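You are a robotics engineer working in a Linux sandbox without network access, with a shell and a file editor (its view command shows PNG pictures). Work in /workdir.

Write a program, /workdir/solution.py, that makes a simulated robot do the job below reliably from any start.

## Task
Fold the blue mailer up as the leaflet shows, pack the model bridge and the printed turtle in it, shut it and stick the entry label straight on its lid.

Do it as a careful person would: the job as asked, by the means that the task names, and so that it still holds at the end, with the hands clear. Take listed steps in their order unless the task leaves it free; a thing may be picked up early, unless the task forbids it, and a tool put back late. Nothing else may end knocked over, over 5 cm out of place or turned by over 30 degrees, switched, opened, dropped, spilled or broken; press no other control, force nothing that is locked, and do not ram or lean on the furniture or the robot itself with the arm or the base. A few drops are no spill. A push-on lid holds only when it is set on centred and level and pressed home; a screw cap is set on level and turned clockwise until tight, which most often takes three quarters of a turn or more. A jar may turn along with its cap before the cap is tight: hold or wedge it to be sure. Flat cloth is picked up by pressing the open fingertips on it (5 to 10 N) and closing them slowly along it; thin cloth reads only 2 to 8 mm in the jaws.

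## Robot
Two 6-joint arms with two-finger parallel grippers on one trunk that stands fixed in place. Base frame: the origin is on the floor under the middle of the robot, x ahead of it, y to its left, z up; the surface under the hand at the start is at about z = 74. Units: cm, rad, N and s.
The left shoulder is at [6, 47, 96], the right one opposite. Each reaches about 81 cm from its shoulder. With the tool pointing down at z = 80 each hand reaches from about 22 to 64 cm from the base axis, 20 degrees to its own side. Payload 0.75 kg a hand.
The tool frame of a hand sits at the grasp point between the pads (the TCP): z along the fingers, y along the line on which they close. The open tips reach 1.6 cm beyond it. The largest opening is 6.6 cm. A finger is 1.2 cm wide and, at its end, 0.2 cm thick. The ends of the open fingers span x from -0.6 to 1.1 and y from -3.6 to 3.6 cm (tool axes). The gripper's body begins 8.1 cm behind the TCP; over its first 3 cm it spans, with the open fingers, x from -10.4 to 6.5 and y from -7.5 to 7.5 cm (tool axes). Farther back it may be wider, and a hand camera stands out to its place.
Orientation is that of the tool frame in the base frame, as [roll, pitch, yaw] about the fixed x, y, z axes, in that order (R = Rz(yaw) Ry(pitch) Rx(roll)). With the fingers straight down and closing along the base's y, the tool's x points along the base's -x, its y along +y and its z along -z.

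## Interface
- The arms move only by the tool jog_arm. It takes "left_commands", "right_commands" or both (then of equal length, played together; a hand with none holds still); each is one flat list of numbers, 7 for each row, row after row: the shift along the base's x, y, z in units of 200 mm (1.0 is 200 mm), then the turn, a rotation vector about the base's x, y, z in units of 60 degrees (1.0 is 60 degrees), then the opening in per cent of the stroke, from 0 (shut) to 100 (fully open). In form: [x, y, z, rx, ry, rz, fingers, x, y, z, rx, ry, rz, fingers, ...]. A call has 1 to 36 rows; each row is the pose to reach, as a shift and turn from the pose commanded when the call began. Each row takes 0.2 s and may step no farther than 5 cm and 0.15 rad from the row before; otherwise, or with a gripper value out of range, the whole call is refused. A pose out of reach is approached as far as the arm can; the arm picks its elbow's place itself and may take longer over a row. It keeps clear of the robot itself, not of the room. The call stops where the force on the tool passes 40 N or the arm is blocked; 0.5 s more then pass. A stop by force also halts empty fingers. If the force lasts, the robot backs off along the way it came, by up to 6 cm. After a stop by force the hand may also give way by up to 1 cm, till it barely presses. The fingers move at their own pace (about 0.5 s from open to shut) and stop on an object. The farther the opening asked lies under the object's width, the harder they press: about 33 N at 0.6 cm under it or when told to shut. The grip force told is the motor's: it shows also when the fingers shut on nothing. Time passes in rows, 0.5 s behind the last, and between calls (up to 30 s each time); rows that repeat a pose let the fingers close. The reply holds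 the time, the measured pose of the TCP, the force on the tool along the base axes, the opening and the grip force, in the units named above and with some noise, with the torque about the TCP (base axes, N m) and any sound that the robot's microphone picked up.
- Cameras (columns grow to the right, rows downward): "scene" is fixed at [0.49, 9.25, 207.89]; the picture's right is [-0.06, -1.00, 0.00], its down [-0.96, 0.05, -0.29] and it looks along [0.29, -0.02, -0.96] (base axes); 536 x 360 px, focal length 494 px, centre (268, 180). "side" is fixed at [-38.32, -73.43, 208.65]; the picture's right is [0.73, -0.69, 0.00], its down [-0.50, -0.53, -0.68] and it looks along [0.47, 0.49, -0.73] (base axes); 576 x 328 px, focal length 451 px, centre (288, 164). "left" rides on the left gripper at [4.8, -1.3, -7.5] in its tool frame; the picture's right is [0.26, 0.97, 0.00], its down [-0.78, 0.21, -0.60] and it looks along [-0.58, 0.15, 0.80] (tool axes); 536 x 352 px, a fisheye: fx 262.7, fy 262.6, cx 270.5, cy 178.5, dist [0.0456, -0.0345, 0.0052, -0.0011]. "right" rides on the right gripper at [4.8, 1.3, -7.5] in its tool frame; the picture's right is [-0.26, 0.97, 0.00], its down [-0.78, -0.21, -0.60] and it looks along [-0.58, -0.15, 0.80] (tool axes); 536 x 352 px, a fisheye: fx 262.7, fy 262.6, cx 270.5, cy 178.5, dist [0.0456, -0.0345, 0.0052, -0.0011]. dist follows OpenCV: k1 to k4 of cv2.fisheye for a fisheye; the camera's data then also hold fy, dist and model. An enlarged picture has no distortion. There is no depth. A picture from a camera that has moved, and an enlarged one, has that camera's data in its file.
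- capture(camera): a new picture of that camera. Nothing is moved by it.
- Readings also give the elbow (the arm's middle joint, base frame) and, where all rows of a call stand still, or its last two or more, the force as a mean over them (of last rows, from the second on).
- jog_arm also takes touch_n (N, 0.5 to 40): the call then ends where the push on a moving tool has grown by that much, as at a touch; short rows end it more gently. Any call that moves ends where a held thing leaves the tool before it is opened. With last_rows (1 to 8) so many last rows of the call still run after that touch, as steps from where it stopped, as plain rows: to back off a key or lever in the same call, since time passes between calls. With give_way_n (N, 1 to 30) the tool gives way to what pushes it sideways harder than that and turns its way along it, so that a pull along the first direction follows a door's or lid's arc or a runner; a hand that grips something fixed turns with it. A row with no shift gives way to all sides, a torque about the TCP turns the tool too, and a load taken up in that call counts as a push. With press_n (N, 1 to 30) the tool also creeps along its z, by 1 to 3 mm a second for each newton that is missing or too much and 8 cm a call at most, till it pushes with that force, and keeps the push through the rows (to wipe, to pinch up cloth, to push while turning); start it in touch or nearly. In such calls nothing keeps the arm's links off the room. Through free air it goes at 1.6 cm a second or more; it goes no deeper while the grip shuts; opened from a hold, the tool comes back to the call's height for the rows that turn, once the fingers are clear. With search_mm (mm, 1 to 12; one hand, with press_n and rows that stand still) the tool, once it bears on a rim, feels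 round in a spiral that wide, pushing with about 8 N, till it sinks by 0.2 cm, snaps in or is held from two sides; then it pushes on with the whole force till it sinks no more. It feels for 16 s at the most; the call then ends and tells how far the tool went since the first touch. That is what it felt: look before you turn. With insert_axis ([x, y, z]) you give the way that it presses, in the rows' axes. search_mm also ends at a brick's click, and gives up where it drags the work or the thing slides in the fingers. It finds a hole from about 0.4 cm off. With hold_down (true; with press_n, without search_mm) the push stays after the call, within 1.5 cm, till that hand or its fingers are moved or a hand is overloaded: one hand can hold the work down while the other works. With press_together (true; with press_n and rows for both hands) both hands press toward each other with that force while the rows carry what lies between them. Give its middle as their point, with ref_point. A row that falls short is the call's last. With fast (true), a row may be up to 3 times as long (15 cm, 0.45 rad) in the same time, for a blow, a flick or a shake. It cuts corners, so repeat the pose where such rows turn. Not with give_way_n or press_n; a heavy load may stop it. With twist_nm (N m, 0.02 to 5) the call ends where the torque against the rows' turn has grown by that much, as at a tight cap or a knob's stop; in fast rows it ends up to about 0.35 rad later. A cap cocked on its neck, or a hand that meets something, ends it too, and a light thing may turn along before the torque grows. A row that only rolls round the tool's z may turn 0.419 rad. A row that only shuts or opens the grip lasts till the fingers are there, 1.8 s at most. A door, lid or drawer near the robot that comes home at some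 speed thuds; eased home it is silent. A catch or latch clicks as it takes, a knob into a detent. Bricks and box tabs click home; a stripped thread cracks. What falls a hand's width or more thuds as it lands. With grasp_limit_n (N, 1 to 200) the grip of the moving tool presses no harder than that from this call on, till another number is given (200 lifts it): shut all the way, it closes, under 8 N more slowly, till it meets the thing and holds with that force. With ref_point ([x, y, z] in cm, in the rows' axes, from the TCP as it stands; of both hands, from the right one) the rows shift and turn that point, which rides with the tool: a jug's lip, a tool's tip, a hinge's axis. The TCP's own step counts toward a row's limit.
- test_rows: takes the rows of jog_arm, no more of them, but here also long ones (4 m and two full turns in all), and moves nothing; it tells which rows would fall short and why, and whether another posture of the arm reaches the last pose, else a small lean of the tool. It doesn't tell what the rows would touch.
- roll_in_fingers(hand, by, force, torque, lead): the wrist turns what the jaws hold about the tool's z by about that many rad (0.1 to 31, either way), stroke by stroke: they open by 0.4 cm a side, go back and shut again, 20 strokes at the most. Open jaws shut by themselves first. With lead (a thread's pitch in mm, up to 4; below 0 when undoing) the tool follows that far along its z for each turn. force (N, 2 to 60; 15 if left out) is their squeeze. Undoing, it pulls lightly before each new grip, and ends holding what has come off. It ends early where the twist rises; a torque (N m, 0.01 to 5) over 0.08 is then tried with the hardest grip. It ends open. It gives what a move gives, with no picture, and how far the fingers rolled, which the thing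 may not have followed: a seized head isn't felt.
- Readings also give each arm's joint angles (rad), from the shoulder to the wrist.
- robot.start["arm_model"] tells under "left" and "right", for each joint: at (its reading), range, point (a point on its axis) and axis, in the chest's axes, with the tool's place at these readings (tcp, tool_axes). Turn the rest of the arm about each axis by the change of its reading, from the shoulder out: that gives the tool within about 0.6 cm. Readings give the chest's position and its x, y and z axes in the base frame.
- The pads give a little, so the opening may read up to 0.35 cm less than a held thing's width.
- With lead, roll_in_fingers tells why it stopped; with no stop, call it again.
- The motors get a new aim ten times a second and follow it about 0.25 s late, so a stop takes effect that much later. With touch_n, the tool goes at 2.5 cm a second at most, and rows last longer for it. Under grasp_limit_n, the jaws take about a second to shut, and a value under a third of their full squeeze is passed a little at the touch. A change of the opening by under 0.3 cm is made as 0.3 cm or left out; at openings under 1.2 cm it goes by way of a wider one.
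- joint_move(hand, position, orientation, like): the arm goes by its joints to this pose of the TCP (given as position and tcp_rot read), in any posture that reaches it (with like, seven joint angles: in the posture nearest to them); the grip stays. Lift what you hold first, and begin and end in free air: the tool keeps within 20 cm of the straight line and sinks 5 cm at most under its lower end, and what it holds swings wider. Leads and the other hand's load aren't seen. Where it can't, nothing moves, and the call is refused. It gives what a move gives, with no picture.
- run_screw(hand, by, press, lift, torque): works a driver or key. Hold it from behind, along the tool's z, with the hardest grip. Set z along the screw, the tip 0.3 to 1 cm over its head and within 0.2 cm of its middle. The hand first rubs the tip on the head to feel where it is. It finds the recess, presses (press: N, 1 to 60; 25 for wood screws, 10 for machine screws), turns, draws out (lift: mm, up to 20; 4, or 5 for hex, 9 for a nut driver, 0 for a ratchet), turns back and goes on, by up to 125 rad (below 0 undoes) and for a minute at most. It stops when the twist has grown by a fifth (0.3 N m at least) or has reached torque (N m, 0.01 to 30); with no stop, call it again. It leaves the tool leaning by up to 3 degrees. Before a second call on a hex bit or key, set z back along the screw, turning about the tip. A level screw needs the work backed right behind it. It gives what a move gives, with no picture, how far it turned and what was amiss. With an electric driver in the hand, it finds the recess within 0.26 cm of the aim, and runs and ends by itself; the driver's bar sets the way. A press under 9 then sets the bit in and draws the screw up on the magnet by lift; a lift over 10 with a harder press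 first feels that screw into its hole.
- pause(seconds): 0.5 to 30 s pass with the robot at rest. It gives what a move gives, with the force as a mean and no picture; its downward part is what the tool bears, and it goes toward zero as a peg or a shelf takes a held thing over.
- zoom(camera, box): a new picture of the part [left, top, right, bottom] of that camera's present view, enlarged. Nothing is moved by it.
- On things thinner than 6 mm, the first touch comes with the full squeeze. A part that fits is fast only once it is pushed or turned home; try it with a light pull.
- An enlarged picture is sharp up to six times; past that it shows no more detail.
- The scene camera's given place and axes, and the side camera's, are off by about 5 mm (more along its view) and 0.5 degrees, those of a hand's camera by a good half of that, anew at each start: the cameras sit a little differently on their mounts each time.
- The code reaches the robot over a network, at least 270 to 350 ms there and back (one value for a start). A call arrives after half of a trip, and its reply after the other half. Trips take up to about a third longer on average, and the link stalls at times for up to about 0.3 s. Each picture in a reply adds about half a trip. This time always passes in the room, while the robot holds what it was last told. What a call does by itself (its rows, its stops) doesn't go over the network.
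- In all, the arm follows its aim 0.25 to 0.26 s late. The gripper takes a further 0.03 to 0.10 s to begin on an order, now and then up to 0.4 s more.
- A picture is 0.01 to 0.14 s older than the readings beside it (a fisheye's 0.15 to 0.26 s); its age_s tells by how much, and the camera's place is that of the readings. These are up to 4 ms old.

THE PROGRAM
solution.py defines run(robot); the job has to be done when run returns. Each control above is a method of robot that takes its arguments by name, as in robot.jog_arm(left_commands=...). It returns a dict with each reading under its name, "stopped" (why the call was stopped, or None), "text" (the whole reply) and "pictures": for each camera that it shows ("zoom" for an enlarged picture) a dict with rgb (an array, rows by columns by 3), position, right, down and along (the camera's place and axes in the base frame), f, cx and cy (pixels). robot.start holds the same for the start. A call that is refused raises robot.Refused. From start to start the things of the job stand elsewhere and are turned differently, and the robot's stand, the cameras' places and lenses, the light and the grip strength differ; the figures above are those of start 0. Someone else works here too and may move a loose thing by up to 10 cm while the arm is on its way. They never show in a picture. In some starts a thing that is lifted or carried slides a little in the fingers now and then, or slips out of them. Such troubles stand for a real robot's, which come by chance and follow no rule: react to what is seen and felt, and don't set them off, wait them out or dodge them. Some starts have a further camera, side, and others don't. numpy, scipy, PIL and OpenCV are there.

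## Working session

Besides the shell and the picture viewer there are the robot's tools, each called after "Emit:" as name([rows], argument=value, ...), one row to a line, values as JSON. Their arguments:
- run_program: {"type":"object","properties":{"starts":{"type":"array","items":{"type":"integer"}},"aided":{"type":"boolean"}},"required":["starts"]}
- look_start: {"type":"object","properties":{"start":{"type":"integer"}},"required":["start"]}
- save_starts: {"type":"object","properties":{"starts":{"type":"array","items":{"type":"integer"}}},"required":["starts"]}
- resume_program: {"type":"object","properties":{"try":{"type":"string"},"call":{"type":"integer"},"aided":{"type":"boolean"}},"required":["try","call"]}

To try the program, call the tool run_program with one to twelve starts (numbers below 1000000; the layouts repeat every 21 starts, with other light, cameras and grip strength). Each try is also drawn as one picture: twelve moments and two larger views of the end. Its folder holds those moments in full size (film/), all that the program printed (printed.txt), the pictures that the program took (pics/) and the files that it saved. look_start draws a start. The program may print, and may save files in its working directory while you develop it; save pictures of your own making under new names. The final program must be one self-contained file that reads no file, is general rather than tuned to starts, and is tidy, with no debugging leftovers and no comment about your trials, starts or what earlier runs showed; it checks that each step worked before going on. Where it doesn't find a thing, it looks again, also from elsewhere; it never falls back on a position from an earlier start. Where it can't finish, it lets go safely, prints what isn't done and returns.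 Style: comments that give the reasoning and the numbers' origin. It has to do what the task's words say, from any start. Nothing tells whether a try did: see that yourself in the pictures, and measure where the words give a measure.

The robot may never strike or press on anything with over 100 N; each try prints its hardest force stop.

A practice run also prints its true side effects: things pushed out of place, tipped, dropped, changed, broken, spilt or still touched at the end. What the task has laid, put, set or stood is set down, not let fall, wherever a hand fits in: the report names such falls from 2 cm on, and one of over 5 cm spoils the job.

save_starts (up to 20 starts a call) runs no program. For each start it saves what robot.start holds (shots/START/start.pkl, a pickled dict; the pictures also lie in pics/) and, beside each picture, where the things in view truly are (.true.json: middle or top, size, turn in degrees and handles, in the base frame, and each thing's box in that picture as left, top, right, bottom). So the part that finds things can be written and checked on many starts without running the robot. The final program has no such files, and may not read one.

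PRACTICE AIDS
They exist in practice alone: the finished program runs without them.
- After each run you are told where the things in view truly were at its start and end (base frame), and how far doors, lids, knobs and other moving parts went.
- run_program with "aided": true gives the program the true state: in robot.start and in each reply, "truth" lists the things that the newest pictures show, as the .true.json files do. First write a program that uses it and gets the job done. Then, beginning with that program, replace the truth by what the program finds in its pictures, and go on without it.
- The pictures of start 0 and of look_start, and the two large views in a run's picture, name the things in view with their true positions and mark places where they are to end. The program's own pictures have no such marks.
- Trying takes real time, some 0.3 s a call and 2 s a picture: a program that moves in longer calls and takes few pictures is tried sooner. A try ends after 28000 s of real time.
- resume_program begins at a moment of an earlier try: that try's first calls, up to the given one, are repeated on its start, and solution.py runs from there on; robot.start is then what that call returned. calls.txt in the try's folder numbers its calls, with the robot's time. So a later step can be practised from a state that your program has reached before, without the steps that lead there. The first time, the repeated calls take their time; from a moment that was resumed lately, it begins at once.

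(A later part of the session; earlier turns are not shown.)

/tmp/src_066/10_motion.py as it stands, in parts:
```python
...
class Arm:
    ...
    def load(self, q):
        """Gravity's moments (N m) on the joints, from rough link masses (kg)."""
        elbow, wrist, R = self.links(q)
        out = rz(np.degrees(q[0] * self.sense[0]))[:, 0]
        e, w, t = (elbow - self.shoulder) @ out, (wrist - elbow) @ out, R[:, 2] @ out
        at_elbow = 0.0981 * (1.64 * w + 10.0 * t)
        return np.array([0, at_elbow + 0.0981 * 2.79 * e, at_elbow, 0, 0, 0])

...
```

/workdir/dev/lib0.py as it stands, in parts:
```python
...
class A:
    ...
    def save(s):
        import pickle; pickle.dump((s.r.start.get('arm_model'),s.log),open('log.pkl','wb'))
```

```bash
cd /workdir && cat dev/dev.py dev/e.py dev/e_chain.py dev/e_lid.py dev/e_label.py dev/util.py mk.sh last.sh dev/dry.py
```

```text
import pickle, base64, zlib, time
from PIL import Image
np.set_printoptions(suppress=True,precision=2,linewidth=200)
def _proj(c,P):
    d=np.asarray(P,float)-c['position']; x=d@c['right']; y=d@c['down']; z=d@c['along']
    return np.stack([c['cx']+c['f']*x/z,c['cy']+c['f']*y/z],-1)
LOG=open('log.txt','w',buffering=1)
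def log(*a): print(*a,file=LOG)
class Dev:
    def __init__(s,rig):
        s.rig=rig; s.r=rig.robot; s.n=0; s.T={}; s.cams=dict(s.r.start.get('pictures',{}))
        for c in('scene','side'):
            if c not in s.cams:
                try: s.cams[c]=s.r.capture(camera=c)['pictures'][c]
                except Exception: pass
    def truth(s,tag='',cams=('scene',)):
        seen={}
        for c in cams:
            for t in s.r.capture(camera=c).get('truth',[]): s.T[t['name']]=t; seen[t['name']]=t
        if 'blue mailer' not in s.T: return
        m=s.T['blue mailer']
        log('  T',tag,m['centre'],m['yaw'],'tilt',m['tilt'],' '.join(''.join(w[0] for w in n.split()[2:])+'=%.0f'%t['now'] for n,t in sorted(seen.items()) if 'now' in t and abs(t['now'])>.5))
        return Frame([*m['centre'][:2],74],rz(m['yaw']))
    def ang(s,n): return s.T['blue mailer '+n]['now']
    def go(s,F,quiet=False,left=None,right=None,**kw):
        P={h:p for h,p in(('left',left),('right',right)) if p is not None}
        ok=s.rig.move(P,F,**kw)
        if s.rig.heard.strip(): log('  !!',s.rig.heard); s.rig.heard=''
        if not quiet: log(' | '.join('%s %s err %s F %s g%.1f'%(h[0],np.round(F.inv()(s.rig[h].target.p),1),F.R.T@(s.rig[h].pose.p-s.rig[h].target.p),np.round(F.R.T@s.rig[h].force).astype(int),s.rig[h].read_gap) for h in P))
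    def look(s,P,size=30,cams=('side',)):
        for cn in cams:
            if cn in HANDS: im=s.r.capture(camera=cn)['pictures'][cn]['rgb']
            elif cn not in s.cams: continue
            else:
                c=s.cams[cn]; u,v=_proj(c,P); hw=size/2*c['f']/((P-c['position'])@c['along'])
                im=s.r.zoom(camera=cn,box=[int(u-hw),int(v-hw*.67),int(u+hw),int(v+hw*.67)])['pictures']['zoom']['rgb']
            Image.fromarray(im).save('v%02d_%s.png'%(s.n,cn)); s.n+=1


class Counter:
    def __init__(s,robot,n=0): s._r=robot; s.n=n
    def __getattr__(s,k):
        f=getattr(s._r,k)
        if k in('start','Refused') or not callable(f): return f
        def g(**kw):
            s.n+=1; return f(**kw)
        return g
class _P(pickle.Pickler):
    def persistent_id(s,o):
        if isinstance(o,Counter): return 'robot'
        if isinstance(o,type) and globals().get(o.__name__) is o and o.__module__==Counter.__module__: return o.__name__
def mark(name,robot,obj):
    with open('state_%s.pkl'%name,'wb') as f: f.write(b'%d\n'%robot.n); _P(f).dump(obj)
    log('== mark',name,robot.n)
def restore(robot):
    import io
    f=io.BytesIO(zlib.decompress(base64.b64decode(RESUME))); robot.n=int(f.readline())
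    u=pickle.Unpickler(f); u.persistent_load=lambda k: robot if k=='robot' else globals()[k]
    return u.load()

OFFS={19:([0.13,-0.41,0.42,0.52,-0.65,-3.08],[1.08,-0.47,0.73,-1.9,-1.93,-0.78]),10:([0.35,-0.58,0.94,0.65,-2.26,-1.62],[1.45,-1.21,1.58,-1.25,-3.9,2.96]),12:([0.24,-0.38,0.49,-0.49,-0.65,-0.35],[0.31,-0.37,0.78,-0.42,-1.57,-2.01])}
def tipzoom(d,h,finger=0,hw=45):
    rig=d.rig; robot=d.r
    c=robot.capture(camera=h)['pictures'][h]
    dd=rig[h].tool_read(TIP+np.array([0,finger*rig[h].gap/2,0]))-c['position']; x,y,z=dd@c['right'],dd@c['down'],dd@c['along']; u,v=c['cx']+c['f']*x/z,c['cy']+c['f']*y/z
    Image.fromarray(robot.zoom(camera=h,box=[int(u-hw),int(v-hw*.66),int(u+hw),int(v+hw*.66)])['pictures']['zoom']['rgb']).save('v%02d.png'%d.n); d.n+=1
def lean(inward,back,side):
    """closing axis along `inward` (azimuth), fingers leaning `back` toward inward and `side` to the left of it"""
    return rz(inward)@ry(-back)@rx(side)@POINT_DOWN
DRY=globals().get('DRY',False); SHOTS=[]
def show(rig,F,folds,pic=False,lim=.3):
    """dry run only: list hand-card contacts for the assumed folds"""
    if not DRY: return
    M=mailer_hulls(Mailer(F,folds)); H={h:arm_hulls(rig[h],rig[h].goal,rig[h].gap) for h in HANDS}
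    print('  show',list(folds.values())[:3],*[(h[0],nearest(H[h],M,lim)) for h in HANDS])
    if pic: SHOTS.append(draw(F,[(M,(60,100,230)),(H['left'],(230,60,60)),(H['right'],(40,180,60))],px=260))
def aim(azimuth, tilt, roll=0.0): return rz(azimuth) @ ry(-tilt) @ POINT_DOWN @ rz(roll)
def mir(P): return P.mirrored() if isinstance(P,Pose) else [p.mirrored() for p in P]
def W(**k):
    names={''.join(w[0] for w in n.split()):n for n in PANELS}; names['lid']='lid'
    return {names[a]:v for a,v in k.items()}
def far(d,F,tag='',at=(0,12,8),quiet=False):
    """truth for lid parts: zoom on them"""
    c=d.cams['scene']; u,v=_proj(c,F(at)); seen={}
    for t in d.r.zoom(camera='scene',box=[int(u-45),int(v-30),int(u+45),int(v+30)]).get('truth',[]): d.T[t['name']]=t; seen[t['name']]=t
    m=d.T['blue mailer']
    if not quiet: log('  Z',tag,m['centre'],m['yaw'],m['tilt'],' '.join(''.join(w[0] for w in n.split()[2:])+'=%.0f'%t['now'] for n,t in sorted(seen.items()) if 'now' in t and abs(t['now'])>1.5))

def watch(job):
    """log every move; look by truth"""
    d=Dev(job.rig); d.at=(0,0,3); d.every=(); d.i=0; d.job=job
    def see(tag='',ats=None):
        F=job.mailer.frame
        for at in ats or [d.at]: far(d,F,tag,at=at,quiet=bool(ats))
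        if DRY: return
        m=d.T['blue mailer']; job.mailer=Mailer(Frame([*m['centre'][:2],74],rz(m['yaw'])),{**job.mailer.folds,**{n[12:]:t['now'] for n,t in d.T.items() if 'now' in t}})
        if ats: log('  S',tag,m['centre'],m['yaw'],m['tilt'],' '.join(''.join(w[0] for w in n.split())+'=%.0f'%a for n,a in sorted(job.mailer.folds.items()) if abs(a)>1.5))
    d.see=see; d.all=lambda tag='': see(tag,[(0,14,10),(10,0,3),(-10,0,3)])
    old=Rig.move
    def move(s,paths,frame=None,**k):
        ok=old(s,paths,frame,**k)
        if s.heard.strip(): log('  !!',d.i+1,s.heard[:200]); s.heard=''
        if frame is not None:
            d.i+=1
            if d.i in d.every:
                F=frame
                log(' | '.join('%s %s err %s F %s g%.1f'%(h[0],np.round(F.inv()(s[h].target.p),1),np.round(F.R.T@(s[h].pose.p-s[h].target.p),1),np.round(F.R.T@s[h].force).astype(int),s[h].read_gap) for h in paths)); far(d,F,d.i,at=d.at)
        return ok
    Rig.move=move
    def do(name,worker,moves,at=(0,0,3),every=(),**after):
        d.at,d.every,d.i=at,every,0; job.perform(worker,moves); d.all(name)
        if DRY: job.mailer=job.mailer.folded(W(**after))
        mark(name,job.robot,job)
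    d.do=do
    return d
Arm.laden=False
LOOKS=[Pose(p[:3],axes(*p[3:])) for p in [(11,0,17,0,0,0),(10,6,12,40,5,25),(17,0,12,0,25,0),(16,-4,12,-20,30,20),(6,-2,12,0,-12,15),(7,-8,14,-50,0,0),(3,-9,15,-90,0,0),(11,-8,12,-90,0,-32),(7,-6,12,-115,-15,-20)]]
def run(robot):
    robot=Counter(robot); job=Bench(robot); d=Dev(job.rig); out={'start':{k:v for k,v in robot.start.items() if k!='pictures'},'pics':[]}
    job.travel({h:parked(h) for h in HANDS})
    def shot(tag,cam,box):
        r=robot.zoom(camera=cam,box=box); out['pics'].append((tag,cam,{k:v for k,v in r.items()})); return r
    r=shot('full','scene',[0,0,536,360]); T={t['name']:t for t in r['truth']}; c=d.cams['scene']
    m=T['blue mailer']; F=Frame([*m['centre'][:2],74],rz(m['yaw'])); mid=F((0,5,0))
    def at(tag,P,size):
        u,v=_proj(c,P); hh=size/2*c['f']/((np.array(P)-c['position'])@c['along']); shot(tag,'scene',[int(max(0,u-hh*1.49)),int(max(0,v-hh)),int(min(536,u+hh*1.49)),int(min(360,v+hh))])
    at('blank',mid,50)
    for n in('model bridge','printed turtle','entry label'):
        if n in T: at(n,T[n]['centre'],16)
    at('leaf',(68,-3,80),30)
    G=Frame(np.clip(mid,(33,-8,0),(40,8,99)),rz(-90))
    for h in HANDS:
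        for i,p in enumerate(LOOKS):
            try: job.travel({h:(p if h=='right' else p.mirrored()).placed(G)})
            except Trouble as e: log(h,i,e); continue
            shot(i,h,[0,0,536,352])
        job.travel({h:parked(h)})
    if not DRY: pickle.dump(out,open('data.pkl','wb'))
def run(robot):
    robot=Counter(robot); job=restore(robot)
    if isinstance(job,Rig):
        rig=job; job=Bench.__new__(Bench); job.robot=robot; job.rig=rig; job.things={'feeder':block((58,72),(-28,-14),(74,81.6))}; job.table_edge=29; job.mailer=Mailer(Frame((36.7,1.5,74),rz(-88)),W(llw=24))
    d=watch(job); d.all(); A=lambda n: job.mailer.folds[n]
    names='wing back front grip be fe lift rise roll'.split(); todo=names[names.index(FROM)+1:]
    if 'back' in todo: d.do('back','left',raise_back_wall(),(-3,4,3),(8,9,10,11),bw=88,lid=-50,fw=16,lbe=-48,rbe=-48)
    if 'front' in todo:
        G=Frame((41,0,74),rz(-90)); job.drag({'left':(-17,0),'right':(17,0)},G); d.all('dragged')
        if DRY: job.mailer.frame=G
        d.do('front','left',raise_front_wall(),(0,-2,3),(2,),fw=70)
        if A('front wall')<55: return
    if 'grip' in todo: d.do('grip','right',grip_front_wall(),fw=90)
    if 'be' in todo: d.do('be','right',fold_back_ear(),(8,0,3),(1,),rbe=90)
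    if 'fe' in todo: d.do('fe','right',fold_front_ear(),(8,0,3),(1,),rfe=90)
    if min(A('right back ear'),A('right front ear'))<70: return
    if 'lift' in todo: d.do('lift','right',lift_side(),(11,0,3),(2,),riw=22)
    if A('right inner wall')+A('right wall top')<12: return
    if 'rise' in todo: d.do('rise','right',raise_side(),(11,0,3),(1,),row=48)
    d.do('roll','right',roll_side(),(11,0,3),(2,3,4),row=90,rwt=90,riw=90)
    d.look(job.mailer.frame((8,0,2)),24,('right',))
def run(robot):
    robot=Counter(robot); job=restore(robot)
    d=watch(job); d.all(); A=lambda n: job.mailer.folds[n]
    names='packed lw tuck rw corner shut'.split(); todo=names[names.index(FROM)+1:]
    L=(0,8,10)
    if 'lw' in todo:
        d.do('g1','left',grip_front_wall()); d.do('lw','left',fold_wing(A('lid'))+release_front_wall()[1:],(-6,8,9),(1,),llw=94)
    if 'tuck' in todo:
        d.do('g2','right',grip_front_wall()); d.do('tuck','right',crease_tuck(A('lid')),L,(1,2),tf=55)
    if 'rw' in todo:
        d.do('rw','right',fold_wing(A('lid'))+release_front_wall()[1:],(6,8,9),(1,),rlw=94); d.look(job.mailer.frame((0,0,8)),35)
    if min(A('left lid wing'),A('right lid wing'))<80: return
    if 'corner' in todo: d.do('corner','right',hold_rim(),L,(1,))
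    d.do('shut','right',shut_lid(A('lid')),(0,0,9),(1,2,3,4,5,6)); d.look(job.mailer.frame((0,0,5)),35)
    job.travel({h:parked(h) for h in HANDS}); d.all(); mark('closed',robot,job)
def run(robot):
    robot=Counter(robot); job=restore(robot)
    d=watch(job); d.all(); F=job.mailer.frame@LABEL_ON_LID
    Image.fromarray(robot.zoom(camera='scene',box=[150,0,400,110])['pictures']['zoom']['rgb']).save('leaf.png')
    d.truth(); t=d.T['entry label']; LF=Frame(t['centre'],rz(t['yaw'])); job.things['feeder']=LF(block((-6,6),(-1.1,10.7),(-7.5,0)))
    ms=take_label(45); job.travel({'right':ms[0].work[0].placed(LF)})
    for m in ms[1:]: d.go(LF,**m.paths('right'),**m.options)
    d.look(LF((0,-5,0)),18,('side',))
    ms=lay_label(45); job.travel({'right':ms[0].work[0].placed(F),'left':ms[2].hold[0].shifted((9,1,3)).mirrored().placed(F)}); mark('over',robot,job)
    for m in ms[1:]:
        d.go(F,**m.paths('right'),**m.options); d.truth(cams=('scene','side','left')); t=d.T.get('entry label'); log(F.inv()(t['centre']),t['yaw'],t['tilt'],t['foot_top_z']); d.look(F.p,18,('side',))
    mark('laid',robot,job)
import json, numpy as np, cv2, glob, pickle
from PIL import Image
def load(png):
    d=json.load(open(png.replace('.png','.json')))
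    d={k:(np.array(v,float) if isinstance(v,list) else v) for k,v in d.items()}
    d['rgb']=np.array(Image.open(png).convert('RGB')); return d
def proj(c,P):
    d=np.asarray(P,float)-c['position']; x=d@c['right']; y=d@c['down']; z=d@c['along']
    if c.get('model')=='fisheye':
        r=np.hypot(x,y); th=np.arctan2(r,z); k=c['dist']; td=th*(1+k[0]*th**2+k[1]*th**4+k[2]*th**6+k[3]*th**8); s=td/np.maximum(r,1e-9)
        return np.stack([c['cx']+c['f']*x*s,c['cy']+c['fy']*y*s],-1)
    return np.stack([c['cx']+c['f']*x/z,c['cy']+c['f']*y/z],-1)
def truth(s):
    T={}
    for f in glob.glob(f'/workdir/shots/{s}/pics/*.true.json'):
        d=json.load(open(f))
        if isinstance(d,dict): d=d.get('things',d)
        for t in d: T[t['name']]=t
    return T
#!/usr/bin/env python3
import sys,glob,zlib,base64,os
os.chdir('/workdir')
exp=sys.argv[1] if len(sys.argv)>1 else 'dev/e.py'
s=''.join(open(f).read() for f in sorted(glob.glob('src/*.py')))
if exp!='final':
    res=name=None
    if len(sys.argv)>2:
        run,name=sys.argv[2].split(':'); d=sorted(glob.glob('runs/%s*'%run))[-1]; b=open('%s/state_%s.pkl'%(d,name),'rb').read()
        res=base64.b64encode(zlib.compress(b)).decode(); print('resume',d,'call',int(b.split(b'\n')[0]))
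    s+=open('dev/dev.py').read()+'RESUME=%r\nFROM=%r\n'%(res,name)+open(exp).read()
compile(s,'solution.py','exec'); open('solution.py','w').write(s)
#!/bin/bash
# last.sh cols scale : log + montage of the v*.png of the newest run
D=$(ls -d /workdir/runs/* | tail -1); echo $D; sed -E "s/ (lbe|rbe|lfe|rfe|liw|riw|low|row|lwt|rwt|fw|bw)=(8[5-9]|9[0-5])\\b/${Q:+}$([ -z "$Q" ] && echo "&")/g" $D/log.txt
rm -f /tmp/a.png; F=$(find $D -maxdepth 1 -name 'v*.png' | sort); [ -n "$F" ] && python3 /workdir/mont.py /tmp/a.png ${1:-3} ${2:-1} $F
# dry.py START [x y yaw]: run solution.py with a perfect robot; report reach faults, hand-hand and hand-table clearances
import sys,pickle,runpy,os,numpy as np
sys.path.insert(0,'/workdir/dev')
import util
os.makedirs('/tmp/dry',exist_ok=True); os.chdir('/tmp/dry')
st=int(sys.argv[1]); G={'__name__':'sol','DRY':True}; exec(compile(open('/workdir/solution.py').read(),'/workdir/solution.py','exec'),G); exec(open('/workdir/dev/clear.py').read(),G)
S=pickle.load(open(f'/workdir/shots/{st}/start.pkl','rb')); T=list(util.truth(st).values())
T=[t for t in T if 'now' not in t]
if len(sys.argv)>2:
    m=[t for t in T if t['name']=='blue mailer'][0]; m['centre'][:2]=map(float,sys.argv[2:4]); m['yaw']=float(sys.argv[4])
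class R:
    start=S
    class Refused(Exception): pass
    def __getattr__(s,k): return lambda **kw: {**S,'truth':T,'pictures':{**S['pictures'],'zoom':S['pictures']['scene']}}
def take(self,reply):
    for a in self.arms.values(): a.q=a.goal.copy(); a.read_gap=a.gap
G['Rig'].take=take
_plan=G['Arm'].plan; _move=G['Rig'].move; rows={}; total=[0]
def plan(self,*a,**k):
    r=_plan(self,*a,**k); rows[self.hand]=r; return r
PLAT={'platform':G['hull'](G['_box']((-20,18.2),(-70,70),(60,80.5)))}
def move(self,*a,**k):
    rows.clear(); r=_move(self,*a,**k); n=max(map(len,rows.values())); bad={}; total[0]+=n*.2+.9
    for i in sorted({*range(0,n,2),n-1}):
        H={h:G['arm_hulls'](arm,*((lambda x:(x[2],x[1]))(rows[h][min(i,len(rows[h])-1)]) if h in rows else (arm.goal,arm.gap))) for h,arm in self.arms.items()}
        L=G['nearest'](H['left'],H['right'],1.2)+[(round(float(v[2][:,2].min()-74),1),h+' '+p,'table') for h in H for p,v in H[h].items() if 'fing' not in p and v[2][:,2].min()<75.2]+[x for h in H for x in G['nearest'](H[h],PLAT,1.5)]
        for d,a_,b in L: bad[a_,b]=min(bad.get((a_,b),(9,0)),(d,i))
    if bad:
        f=sys._getframe(1)
        while f.f_code.co_name!='run' and f.f_back: f=f.f_back
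        print('line',f.f_lineno,open('/workdir/solution.py').read().split('\n')[f.f_lineno-1].strip()[:32],'|',', '.join('%s/%s %.1f@%d/%d'%(*k_,*v,n) for k_,v in sorted(bad.items(),key=lambda x:x[1])[:3]))
    return r
G['Arm'].plan=plan; G['Rig'].move=move
try: G['run'](R()); print('dry ok %.0f s'%total[0])
except Exception as e:
    import traceback; print(''.join(traceback.format_tb(e.__traceback__)[1:3])[:700],repr(e)); sys.exit(1)
finally:
    if G.get('SHOTS'):
        from PIL import Image
        I=G['SHOTS']; I+=[I[0]*0]*(len(I)%2); Image.fromarray(np.vstack([np.hstack(I[i:i+2]) for i in range(0,len(I),2)])).save('/tmp/a.png')
```

```bash
cd /workdir && cat dev/des.py dev/calfit.py dev/lay.py; ls runs/068_start1; du -sh runs/068_start1/data.pkl; nproc; python3 -c "
import pickle
D=pickle.load(open('runs/068_start1/data.pkl','rb'))
print(D['start'].keys())
for t,c,r in D['pics'][:8]: print(t,c,{k:(v.shape if hasattr(v,'shape') and v.ndim==3 else v) for k,v in r['pictures']['zoom'].items() if k in('rgb','f','cx','cy','age_s')})
print(D['pics'][0][2]['truth'])
print(D['pics'][7][2]['text'])
"
```

```text
# design sandbox: from des import *
import glob,pickle,itertools
for f in sorted(glob.glob('/workdir/src/*.py'))+['/workdir/dev/clear.py']: exec(compile(open(f).read(),f,'exec'))
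np.set_printoptions(suppress=True,precision=2,linewidth=200)
S=pickle.load(open('/workdir/shots/12/start.pkl','rb')); ARM={h:Arm(h,S) for h in HANDS}
F0=Frame((41.5,0,74),rz(-90))
PLAT={'platform':hull(_box((-20,18.2),(-70,70),(60,80.5)))}
def W(**k):
    names={''.join(w[0] for w in n.split()):n for n in PANELS}; names['lid']='lid'
    return {names[a]:v for a,v in k.items()}
def H(pose,hand='right',F=F0):
    p=(pose if hand=='right' else pose.mirrored()).placed(F); q=ARM[hand].angles_for(p); return arm_hulls(ARM[hand],q,p.gap),q
def gaps(pose,folds,skip=(),other=None,F=F0,lim=2.5):
    h,q=H(pose,F=F); M={k:v for k,v in mailer_hulls(Mailer(F,folds)).items()}
    L=[x for x in nearest(h,{**M,**PLAT},lim) if not('fing' in x[1] and any(s in x[2] for s in skip))]
    L+=[(round(float(v[2][:,2].min()-74),1),p,'table') for p,v in h.items() if 'fing' not in p]
    if other is not None: L+=[(d,a,'O'+b) for d,a,b in nearest(h,H(other,'left',F)[0],lim)]
    return sorted(L),q
def pic(items,out='/tmp/a.png',F=F0,px=260):
    from PIL import Image
    I=[draw(F,[(mailer_hulls(Mailer(F,f)),(60,100,230)),(H(r,F=F)[0],(40,180,60))]+([(H(l,'left',F)[0],(230,60,60))] if l else []),px=px) for r,l,f in items]
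    I+=[I[0]*0]*(len(I)%2); Image.fromarray(np.vstack([np.hstack(I[i:i+2]) for i in range(0,len(I),2)])).save(out)
def search(fn,grid,top=6):
    out=[]
    for g in itertools.product(*grid):
        try: r=[gaps(*a) for a in fn(*g)]
        except OutOfReach: continue
        out.append((min(x[0][0] for x in r),g,round(min(x[1][4] for x in r),2),round(max(abs(x[1][5]) for x in r),2)))
    for o in sorted(out,reverse=True)[:top]: print(*o)
def hh(work,hold):
    """gap between a right worker pose and a (mirrored) holder pose"""
    h=hold.mirrored(); return hand_shape('left',round(h.gap)).gap(hand_shape('right',round(work.gap)),h.tool.inv()@work.tool)
def works(moves): return [p for m in moves for p in m.work]
PL=Shape([PLATFORM])
def okay(poses,hand,F):
    try: return all(clearance(ARM[hand],ARM[hand].angles_for((p if hand=='right' else p.mirrored()).placed(F)),p.gap,PL)>.8 for p in poses)
    except OutOfReach: return False
def region(work,hold,yaw=-90,xs=range(46,27,-3),ys=range(15,-16,-3)):
    return [''.join('#' if okay(hold,'left',F) and okay(work,'right',F) else '.' for y in ys for F in [Frame((x,y,74),rz(yaw))]) for x in xs]
def regions(**k):
    R={n:region(*v) for n,v in k.items()}; print('   '+' '.join(n.ljust(11) for n in R))
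    for i,x in enumerate(range(46,27,-3)): print(x,*[r[i] for r in R.values()])
# ---- fast optimiser
from functools import lru_cache
@lru_cache(maxsize=None)
def card(folds,skip=()):
    M=Mailer(Frame(),dict(folds)); return Shape([np.r_[M.corners(n,0),M.corners(n,CARD)] for n in PANELS if not any(s in n for s in skip)])
@lru_cache(maxsize=None)
def body(hand):
    y=1.3*SIDE[hand]; return np.vstack([block((-3.3,2.8),(-7.5,7.5),(-10.3,-7.7)),block((3,6.5),(y-2,y+2),(-10.5,-6.8)),block((-11.6,-3),(-2.3,2.3),(-13.8,-9.2)),block((-3.5,3.5),(-3.5,3.5),(-23,-10)),block((-3.05,3.05),(-3.5,3.5),(-4.5,-7.5))])
def M_(p,hand): return p if hand=='right' else p.mirrored()
def cg(p,hand,folds,skip=()):
    """clearance of a pose (own-side convention) from card and table"""
    p=M_(p,hand); return min(card(tuple(folds.items()),tuple(skip)).gap(hand_shape(hand,round(p.gap*2)/2),p.tool),p.tool(body(hand))[:,2].min())
def h2(r,l):
    l=l.mirrored(); return hand_shape('left',round(l.gap)).gap(hand_shape('right',round(r.gap)),l.tool.inv()@r.tool)
FS=[Frame((x,y,74),rz(-90+a)) for x,y,a in((41.5,2,3),(38.5,-2,-3),(41.5,-2,-3),(38.5,2,3))]
def jm(p,hand,Fs=FS):
    """joint margin in 0.1 rad, or cm of reach / platform"""
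    A=ARM[hand]; m=9
    for F in Fs:
        T=M_(p,hand).placed(F).tool; far=A.upper+A.fore-.7-np.linalg.norm(T.p-A.reach*T.R[:,2]-A.shoulder)
        if far<=0: return far-1
        q=A.inverse(T); m=min(m,far,10*(q[4]-.15),10*(q-A.range[:,0]-.1).min(),10*(A.range[:,1]-q-.1).min(),PL.distance(np.r_[T(hand_shape(hand,3).points[::3])])-.7)
    return m
def opt(fn,bounds,n=900,seed=0,cap=2.,x0=None):
    """fn(**params) -> dict of margins; maximise the smallest"""
    rng=np.random.default_rng(seed); K=list(bounds); B=np.array([bounds[k] for k in K],float); pop=[]
    def ev(x):
        r=fn(**dict(zip(K,x))); v=np.minimum(np.array(list(r.values()),float),cap); return (-np.log(np.exp(-4*v).sum())/4,tuple(x),r)
    if x0: pop.append(ev(np.array([x0[k] for k in K],float)))
    for i in range(n):
        if i<n//5: x=rng.uniform(B[:,0],B[:,1])
        else:
            top=np.array([p[1] for p in pop[:max(3,int(20*(1-i/n)))]]); a,b,c=top[rng.integers(len(top),size=3)]
            x=np.clip(a+.6*(b-c)+rng.normal(size=len(K))*(B[:,1]-B[:,0])*.08*(1.1-i/n),B[:,0],B[:,1])
        pop.append(ev(x)); pop.sort(key=lambda p:-p[0]); del pop[30:]
    s,x,r=pop[0]; print(' '.join('%s=%.1f'%kv for kv in zip(K,x)),'|',' '.join('%s %.1f'%kv for kv in r.items()),flush=True); return dict(zip(K,x))
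def opts(fn,bounds,n=900,seeds=4,**k):
    import multiprocessing as mp
    P=[mp.Process(target=opt,args=(fn,bounds,n,s),kwargs=k) for s in range(seeds)]; [p.start() for p in P]; [p.join() for p in P]
def rep(name,poses,hand,folds,skip,other=None):
    print(name)
    for i,p in enumerate(poses):
        f=folds[i] if isinstance(folds,list) else folds
        print('  ',np.round(p.p,1),'g%.1f card %.1f joint %.1f'%(p.gap,cg(p,hand,f,skip),jm(p,hand)),'hh %.1f'%(h2(p,other) if hand=='right' else h2(other,p)) if other else '')
def holds(moves): return [p for m in moves for p in m.hold]
BOX=W(bw=90,fw=90,lbe=90,rbe=90,lfe=90,rfe=90,row=90,rwt=90,riw=90,low=90,lwt=90,liw=90)
import sys,pickle,glob; sys.path.insert(0,'/workdir/dev')
from util import *
from kin import *
from scipy.optimize import least_squares
np.set_printoptions(suppress=True,precision=2,linewidth=220)
segs=[((1.5,-10.33),(8.3,-10.33)),((10.5,-9.92),(12.5,-8.68)),((12.7,-8.3),(12.7,-5.5)),((13,-4.75),(14.3,-4.75)),((15.2,-4.32),(20.5,-4.06)),((20.7,-3.8),(20.7,-1.3)),((20.7,1.3),(20.7,3.8)),((20.5,4.06),(15.2,4.32)),((14.3,4.75),(13,4.75)),((12.7,5.5),(12.7,8.3)),((12.5,8.68),(10.5,9.92)),((12.5,14.6),(12.5,16.8)),((12.2,17.1),(8.2,18.49)),((7.25,19.7),(7.2,22.3)),((5,24.45),(0.2,24.45))]
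P=[];N=[];ID=[]
for i,(a,b) in enumerate(segs):
    a,b=np.array(a),np.array(b); d=b-a; L=np.linalg.norm(d); n=np.array([d[1],-d[0]])/L
    for p in np.linspace(a,b,int(L/.35)+2):
        for s in(1,-1): P.append([p[0]*s,p[1],.28]); N.append([n[0]*s,n[1],0]); ID.append(i)
P=np.array(P);N=np.array(N);ID=np.array(ID)
def edges(c,B,Pw,Nw,w):
    uv=proj(c,Pw); t=proj(c,Pw+.05*np.cross(Nw,[0,0,1]))-uv; t/=np.linalg.norm(t,axis=1)[:,None]; n=np.c_[t[:,1],-t[:,0]]; n*=np.sign(((proj(c,Pw+.05*Nw)-uv)*n).sum(1))[:,None]
    s=np.arange(-w-4,w+8.1,1.); X=(uv[:,None]+s[None,:,None]*n[:,None]-.5).astype(np.float32)
    v=cv2.remap(B,X[...,0],X[...,1],cv2.INTER_LINEAR,borderValue=0)
    out=[]
    for i in range(len(uv)):
        k=[j for j in range(4,len(s)-8) if v[i,j]>.08>=v[i,j+1] and v[i,j-3]>.14 and v[i,j+1:j+8].min()<-.1]
        if k:
            j=min(k,key=lambda j:abs(s[j])); out.append((i,s[j]+(v[i,j]-.08)/(v[i,j]-v[i,j+1])))
    i=np.array([o[0] for o in out],int); d=np.array([o[1] for o in out])
    return i,uv[i]+d[:,None]*n[i],n[i]
def moved(c,x,p,R):
    D=R@Rot.from_rotvec(np.radians(x[3:])).as_matrix()@R.T
    return {**c,'position':p+D@(c['position']-p)+R@x[:3],**{k:D@c[k] for k in('right','down','along')}}
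if __name__=='__main__':
  res={}
  for st in(10,12,19):
    T,pics=pickle.load(open(f'/workdir/runs/007_start{st}/pics.pkl','rb')); m_,log=pickle.load(open(f'/workdir/runs/007_start{st}/log.pkl','rb'))
    T=truth(st); m=T['blue mailer']; d=np.array(T['blue mailer right inner wall']['handles'][0])-T['blue mailer left inner wall']['handles'][0] if 'blue mailer right inner wall' in T else [np.cos(np.radians(m['yaw'])),np.sin(np.radians(m['yaw']))]; M=rod([0,0,1],np.arctan2(d[1],d[0]))
    Pw=P@M.T+[*m['centre'][:2],74]; Nw=N@M.T; x0={'left':np.zeros(6),'right':np.zeros(6)}
    for h,i,c in pics:
        r=log[i][2]; p=np.array(r[h+'_position']); R=Rot.from_euler('xyz',r[h+'_tcp_rot']).as_matrix()
        f=cv2.GaussianBlur(c['rgb'].astype(np.float32),(0,0),.7); B=(f[...,2]-f[...,0])/(f.sum(2)+30)
        x=x0[h].copy()
        for w in(40,25,12,6,3):
            k,uv,n=edges(moved(c,x,p,R),B,Pw,Nw,w)
            if len(k)<10: break
            o=least_squares(lambda x:np.r_[((proj(moved(c,x,p,R),Pw[k])-uv)*n).sum(1),x[:3]*w/3,x[3:]*w/20],x,loss='soft_l1',f_scale=w/6); x=o.x
        sd=np.sqrt(np.diag(np.linalg.inv(o.jac.T@o.jac)))
        if len(k)>90 and sd[:3].max()<.09:
            x0[h]=x; res.setdefault((st,h),[]).append((x,p,R,np.array(r[h+'_joint angles'])[J6],{a:b for a,b in c.items() if a!='rgb'},k,uv,n,Pw,Nw,r,log[i][0][h],log[i][1][h],m_[h]))
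  pickle.dump(res,open('/tmp/cal.pkl','wb'))
  for key,v in res.items():
    X=np.array([a[0] for a in v]); print(key,len(v),'mean',X.mean(0),'sd',X.std(0))
  for a in res[10,'right']: print(a[0],'world',a[2]@a[0][:3],a[2]@a[0][3:],a[3])
import sys; sys.path.insert(0,'/workdir/dev')
from des import *
import util
from PIL import Image
ims=[]
for st in range(20):
    S=pickle.load(open(f'/workdir/shots/{st}/start.pkl','rb')); c=S['pictures']['scene']
    k=3.2; xs=np.arange(88,10,-1/k); ys=np.arange(55,-55,-1/k); X,Y=np.meshgrid(xs,ys,indexing='ij')
    d=np.stack([X,Y,0*X+74],-1)-c['position']; z=d@c['along']
    im=cv2.remap(c['rgb'],(c['cx']+c['f']*(d@c['right'])/z).astype('f'),(c['cy']+c['f']*(d@c['down'])/z).astype('f'),cv2.INTER_LINEAR)
    M=Mailer(F0)
    for n in PANELS:
        P=M.corners(n); cv2.polylines(im,[np.c_[(55-P[:,1])*k,(88-P[:,0])*k].astype(np.int32)],True,(255,0,255),1)
    cv2.putText(im,str(st),(3,20),0,.7,(255,255,0),2); ims.append(im)
Image.fromarray(np.vstack([np.hstack(ims[i:i+5]) for i in range(0,20,5)])).save('/tmp/a.png')
calls.txt
data.pkl
film
film.png
log.txt
pics
printed.txt
solution.py
18M	runs/068_start1/data.pkl
2
dict_keys(['stopped', 'text', 'clock', 'left_position', 'left_tcp_rot', 'left_wrist_force', 'left_torque', 'left_finger_gap', 'left_grasp_force', 'left_joint angles', 'left_elbow', 'right_position', 'right_tcp_rot', 'right_wrist_force', 'right_torque', 'right_finger_gap', 'right_grasp_force', 'right_joint angles', 'right_elbow', 'chest position', 'chest axes', 'truth', 'arm_model'])
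full scene {'f': 380.8, 'cx': 268.0, 'cy': 180.0, 'age_s': 0.1, 'rgb': (360, 536, 3)}
blank scene {'f': 736.9, 'cx': 245.7, 'cy': 191.6, 'age_s': 0.108, 'rgb': (360, 536, 3)}
model bridge scene {'f': 2176.2, 'cx': 390.9, 'cy': -371.4, 'age_s': 0.115, 'rgb': (360, 536, 3)}
printed turtle scene {'f': 2176.2, 'cx': -9.1, 'cy': -480.0, 'age_s': 0.123, 'rgb': (360, 536, 3)}
entry label scene {'f': 2194.9, 'cx': 415.0, 'cy': 652.6, 'age_s': 0.121, 'rgb': (360, 536, 3)}
leaf scene {'f': 1166.4, 'cx': 551.3, 'cy': 297.9, 'age_s': 0.118, 'rgb': (360, 536, 3)}
0 left {'f': 125.0, 'cx': 267.8, 'cy': 267.8, 'age_s': 0.171, 'rgb': (536, 536, 3)}
1 left {'f': 125.0, 'cx': 267.8, 'cy': 267.8, 'age_s': 0.164, 'rgb': (536, 536, 3)}
[{'name': 'blue mailer', 'centre': [43.6, 2.9, 74.1], 'size': [17.6, 9.3, 0.3], 'yaw': 15.0, 'tilt': 0, 'foot_top_z': [74.0, 74.3]}, {'name': 'model bridge', 'centre': [54.3, 33.3, 74.9], 'size': [8.0, 2.6, 1.8], 'yaw': -18.0, 'tilt': 0, 'foot_top_z': [74.0, 75.8]}, {'name': 'blue mailer inside', 'top': [43.5, 3.3, 74.3], 'size': [13.2, 6.6], 'yaw': 15.0}, {'name': 'printed turtle', 'centre': [37.1, 40.2, 74.8], 'size': [5.5, 4.2, 1.7], 'yaw': -168.0, 'tilt': 0, 'foot_top_z': [74.0, 75.7]}, {'name': 'entry label', 'centre': [49.6, -11.8, 81.5], 'size': [6.0, 7.0, 0.0], 'yaw': -110.0, 'tilt': 0, 'foot_top_z': [81.5, 81.6]}, {'name': 'blue mailer tuck flap', 'centre': [38.1, 24.1, 74.1], 'handles': [[37.7, 25.7, 74.1]], 'moves': 'turns', 'axis': [0.97, 0.25, 0.0], 'pivot': [38.8, 21.6, 74.1], 'now': -0.0, 'shut_open': [90.0, 0.0]}, {'name': 'blue mailer lid', 'centre': [39.9, 17.3, 74.1], 'moves': 'turns', 'axis': [0.97, 0.25, 0.0], 'pivot': [41.0, 13.0, 74.1], 'now': -0.0, 'shut_open': [90.0, 0.0]}, {'name': 'blue mailer left lid wing', 'centre': [30.5, 14.8, 74.1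], 'handles': [[28.3, 15.2, 74.1]], 'moves': 'turns', 'axis': [-0.25, 0.97, 0.0], 'pivot': [32.5, 15.2, 74.1], 'now': 0.0, 'shut_open': [90.0, 0.0]}, {'name': 'blue mailer right lid wing', 'centre': [49.3, 19.7, 74.1], 'handles': [[51.0, 21.1, 74.1]], 'moves': 'turns', 'axis': [0.25, -0.97, 0.0], 'pivot': [47.4, 19.1, 74.1], 'now': 0.0, 'shut_open': [90.0, 0.0]}]
0.48 times; it has an f, cx and cy of its own
```

```bash
cd /workdir
cat > dev/dat.py <<'EOF'
import pickle,glob,numpy as np,cv2
from PIL import Image
STS=[1,3,4,5,6,7,8,9,11,12,14,19]
def data(st,run='068'): return pickle.load(open(f'/workdir/runs/{run}_start{st}/data.pkl','rb'))
def sheet(ims,cols,out='/tmp/a.png',scale=1,labels=None):
    ims=[cv2.resize(np.ascontiguousarray(i),None,fx=scale,fy=scale,interpolation=cv2.INTER_AREA) for i in ims]
    h=max(i.shape[0] for i in ims); w=max(i.shape[1] for i in ims); rows=-(-len(ims)//cols); S=np.zeros((rows*h,cols*w,3),np.uint8)
    for k,i in enumerate(ims):
        if i.ndim==2: i=np.dstack([i]*3)
        if labels: cv2.putText(i,str(labels[k]),(3,16),0,.55,(255,255,0),2)
        S[k//cols*h:k//cols*h+i.shape[0],k%cols*w:k%cols*w+i.shape[1]]=i
    Image.fromarray(S).save(out)
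EOF
cd dev && python3 -c "
from dat import *
D={s:data(s) for s in STS}
sheet([[r['pictures']['zoom']['rgb'] for t,c,r in D[s]['pics'] if t=='full'][0] for s in STS],3,'/tmp/a.png',1,STS)
sheet([r['pictures']['zoom']['rgb'] for t,c,r in D[12]['pics'] if c=='right'],3,'/tmp/b.png',.8)
sheet([[r['pictures']['zoom']['rgb'] for t,c,r in D[s]['pics'] if t=='leaf'][0] for s in (1,4,11,12)],2,'/tmp/c.png',1.4)
"
```

```text
(no output)
```

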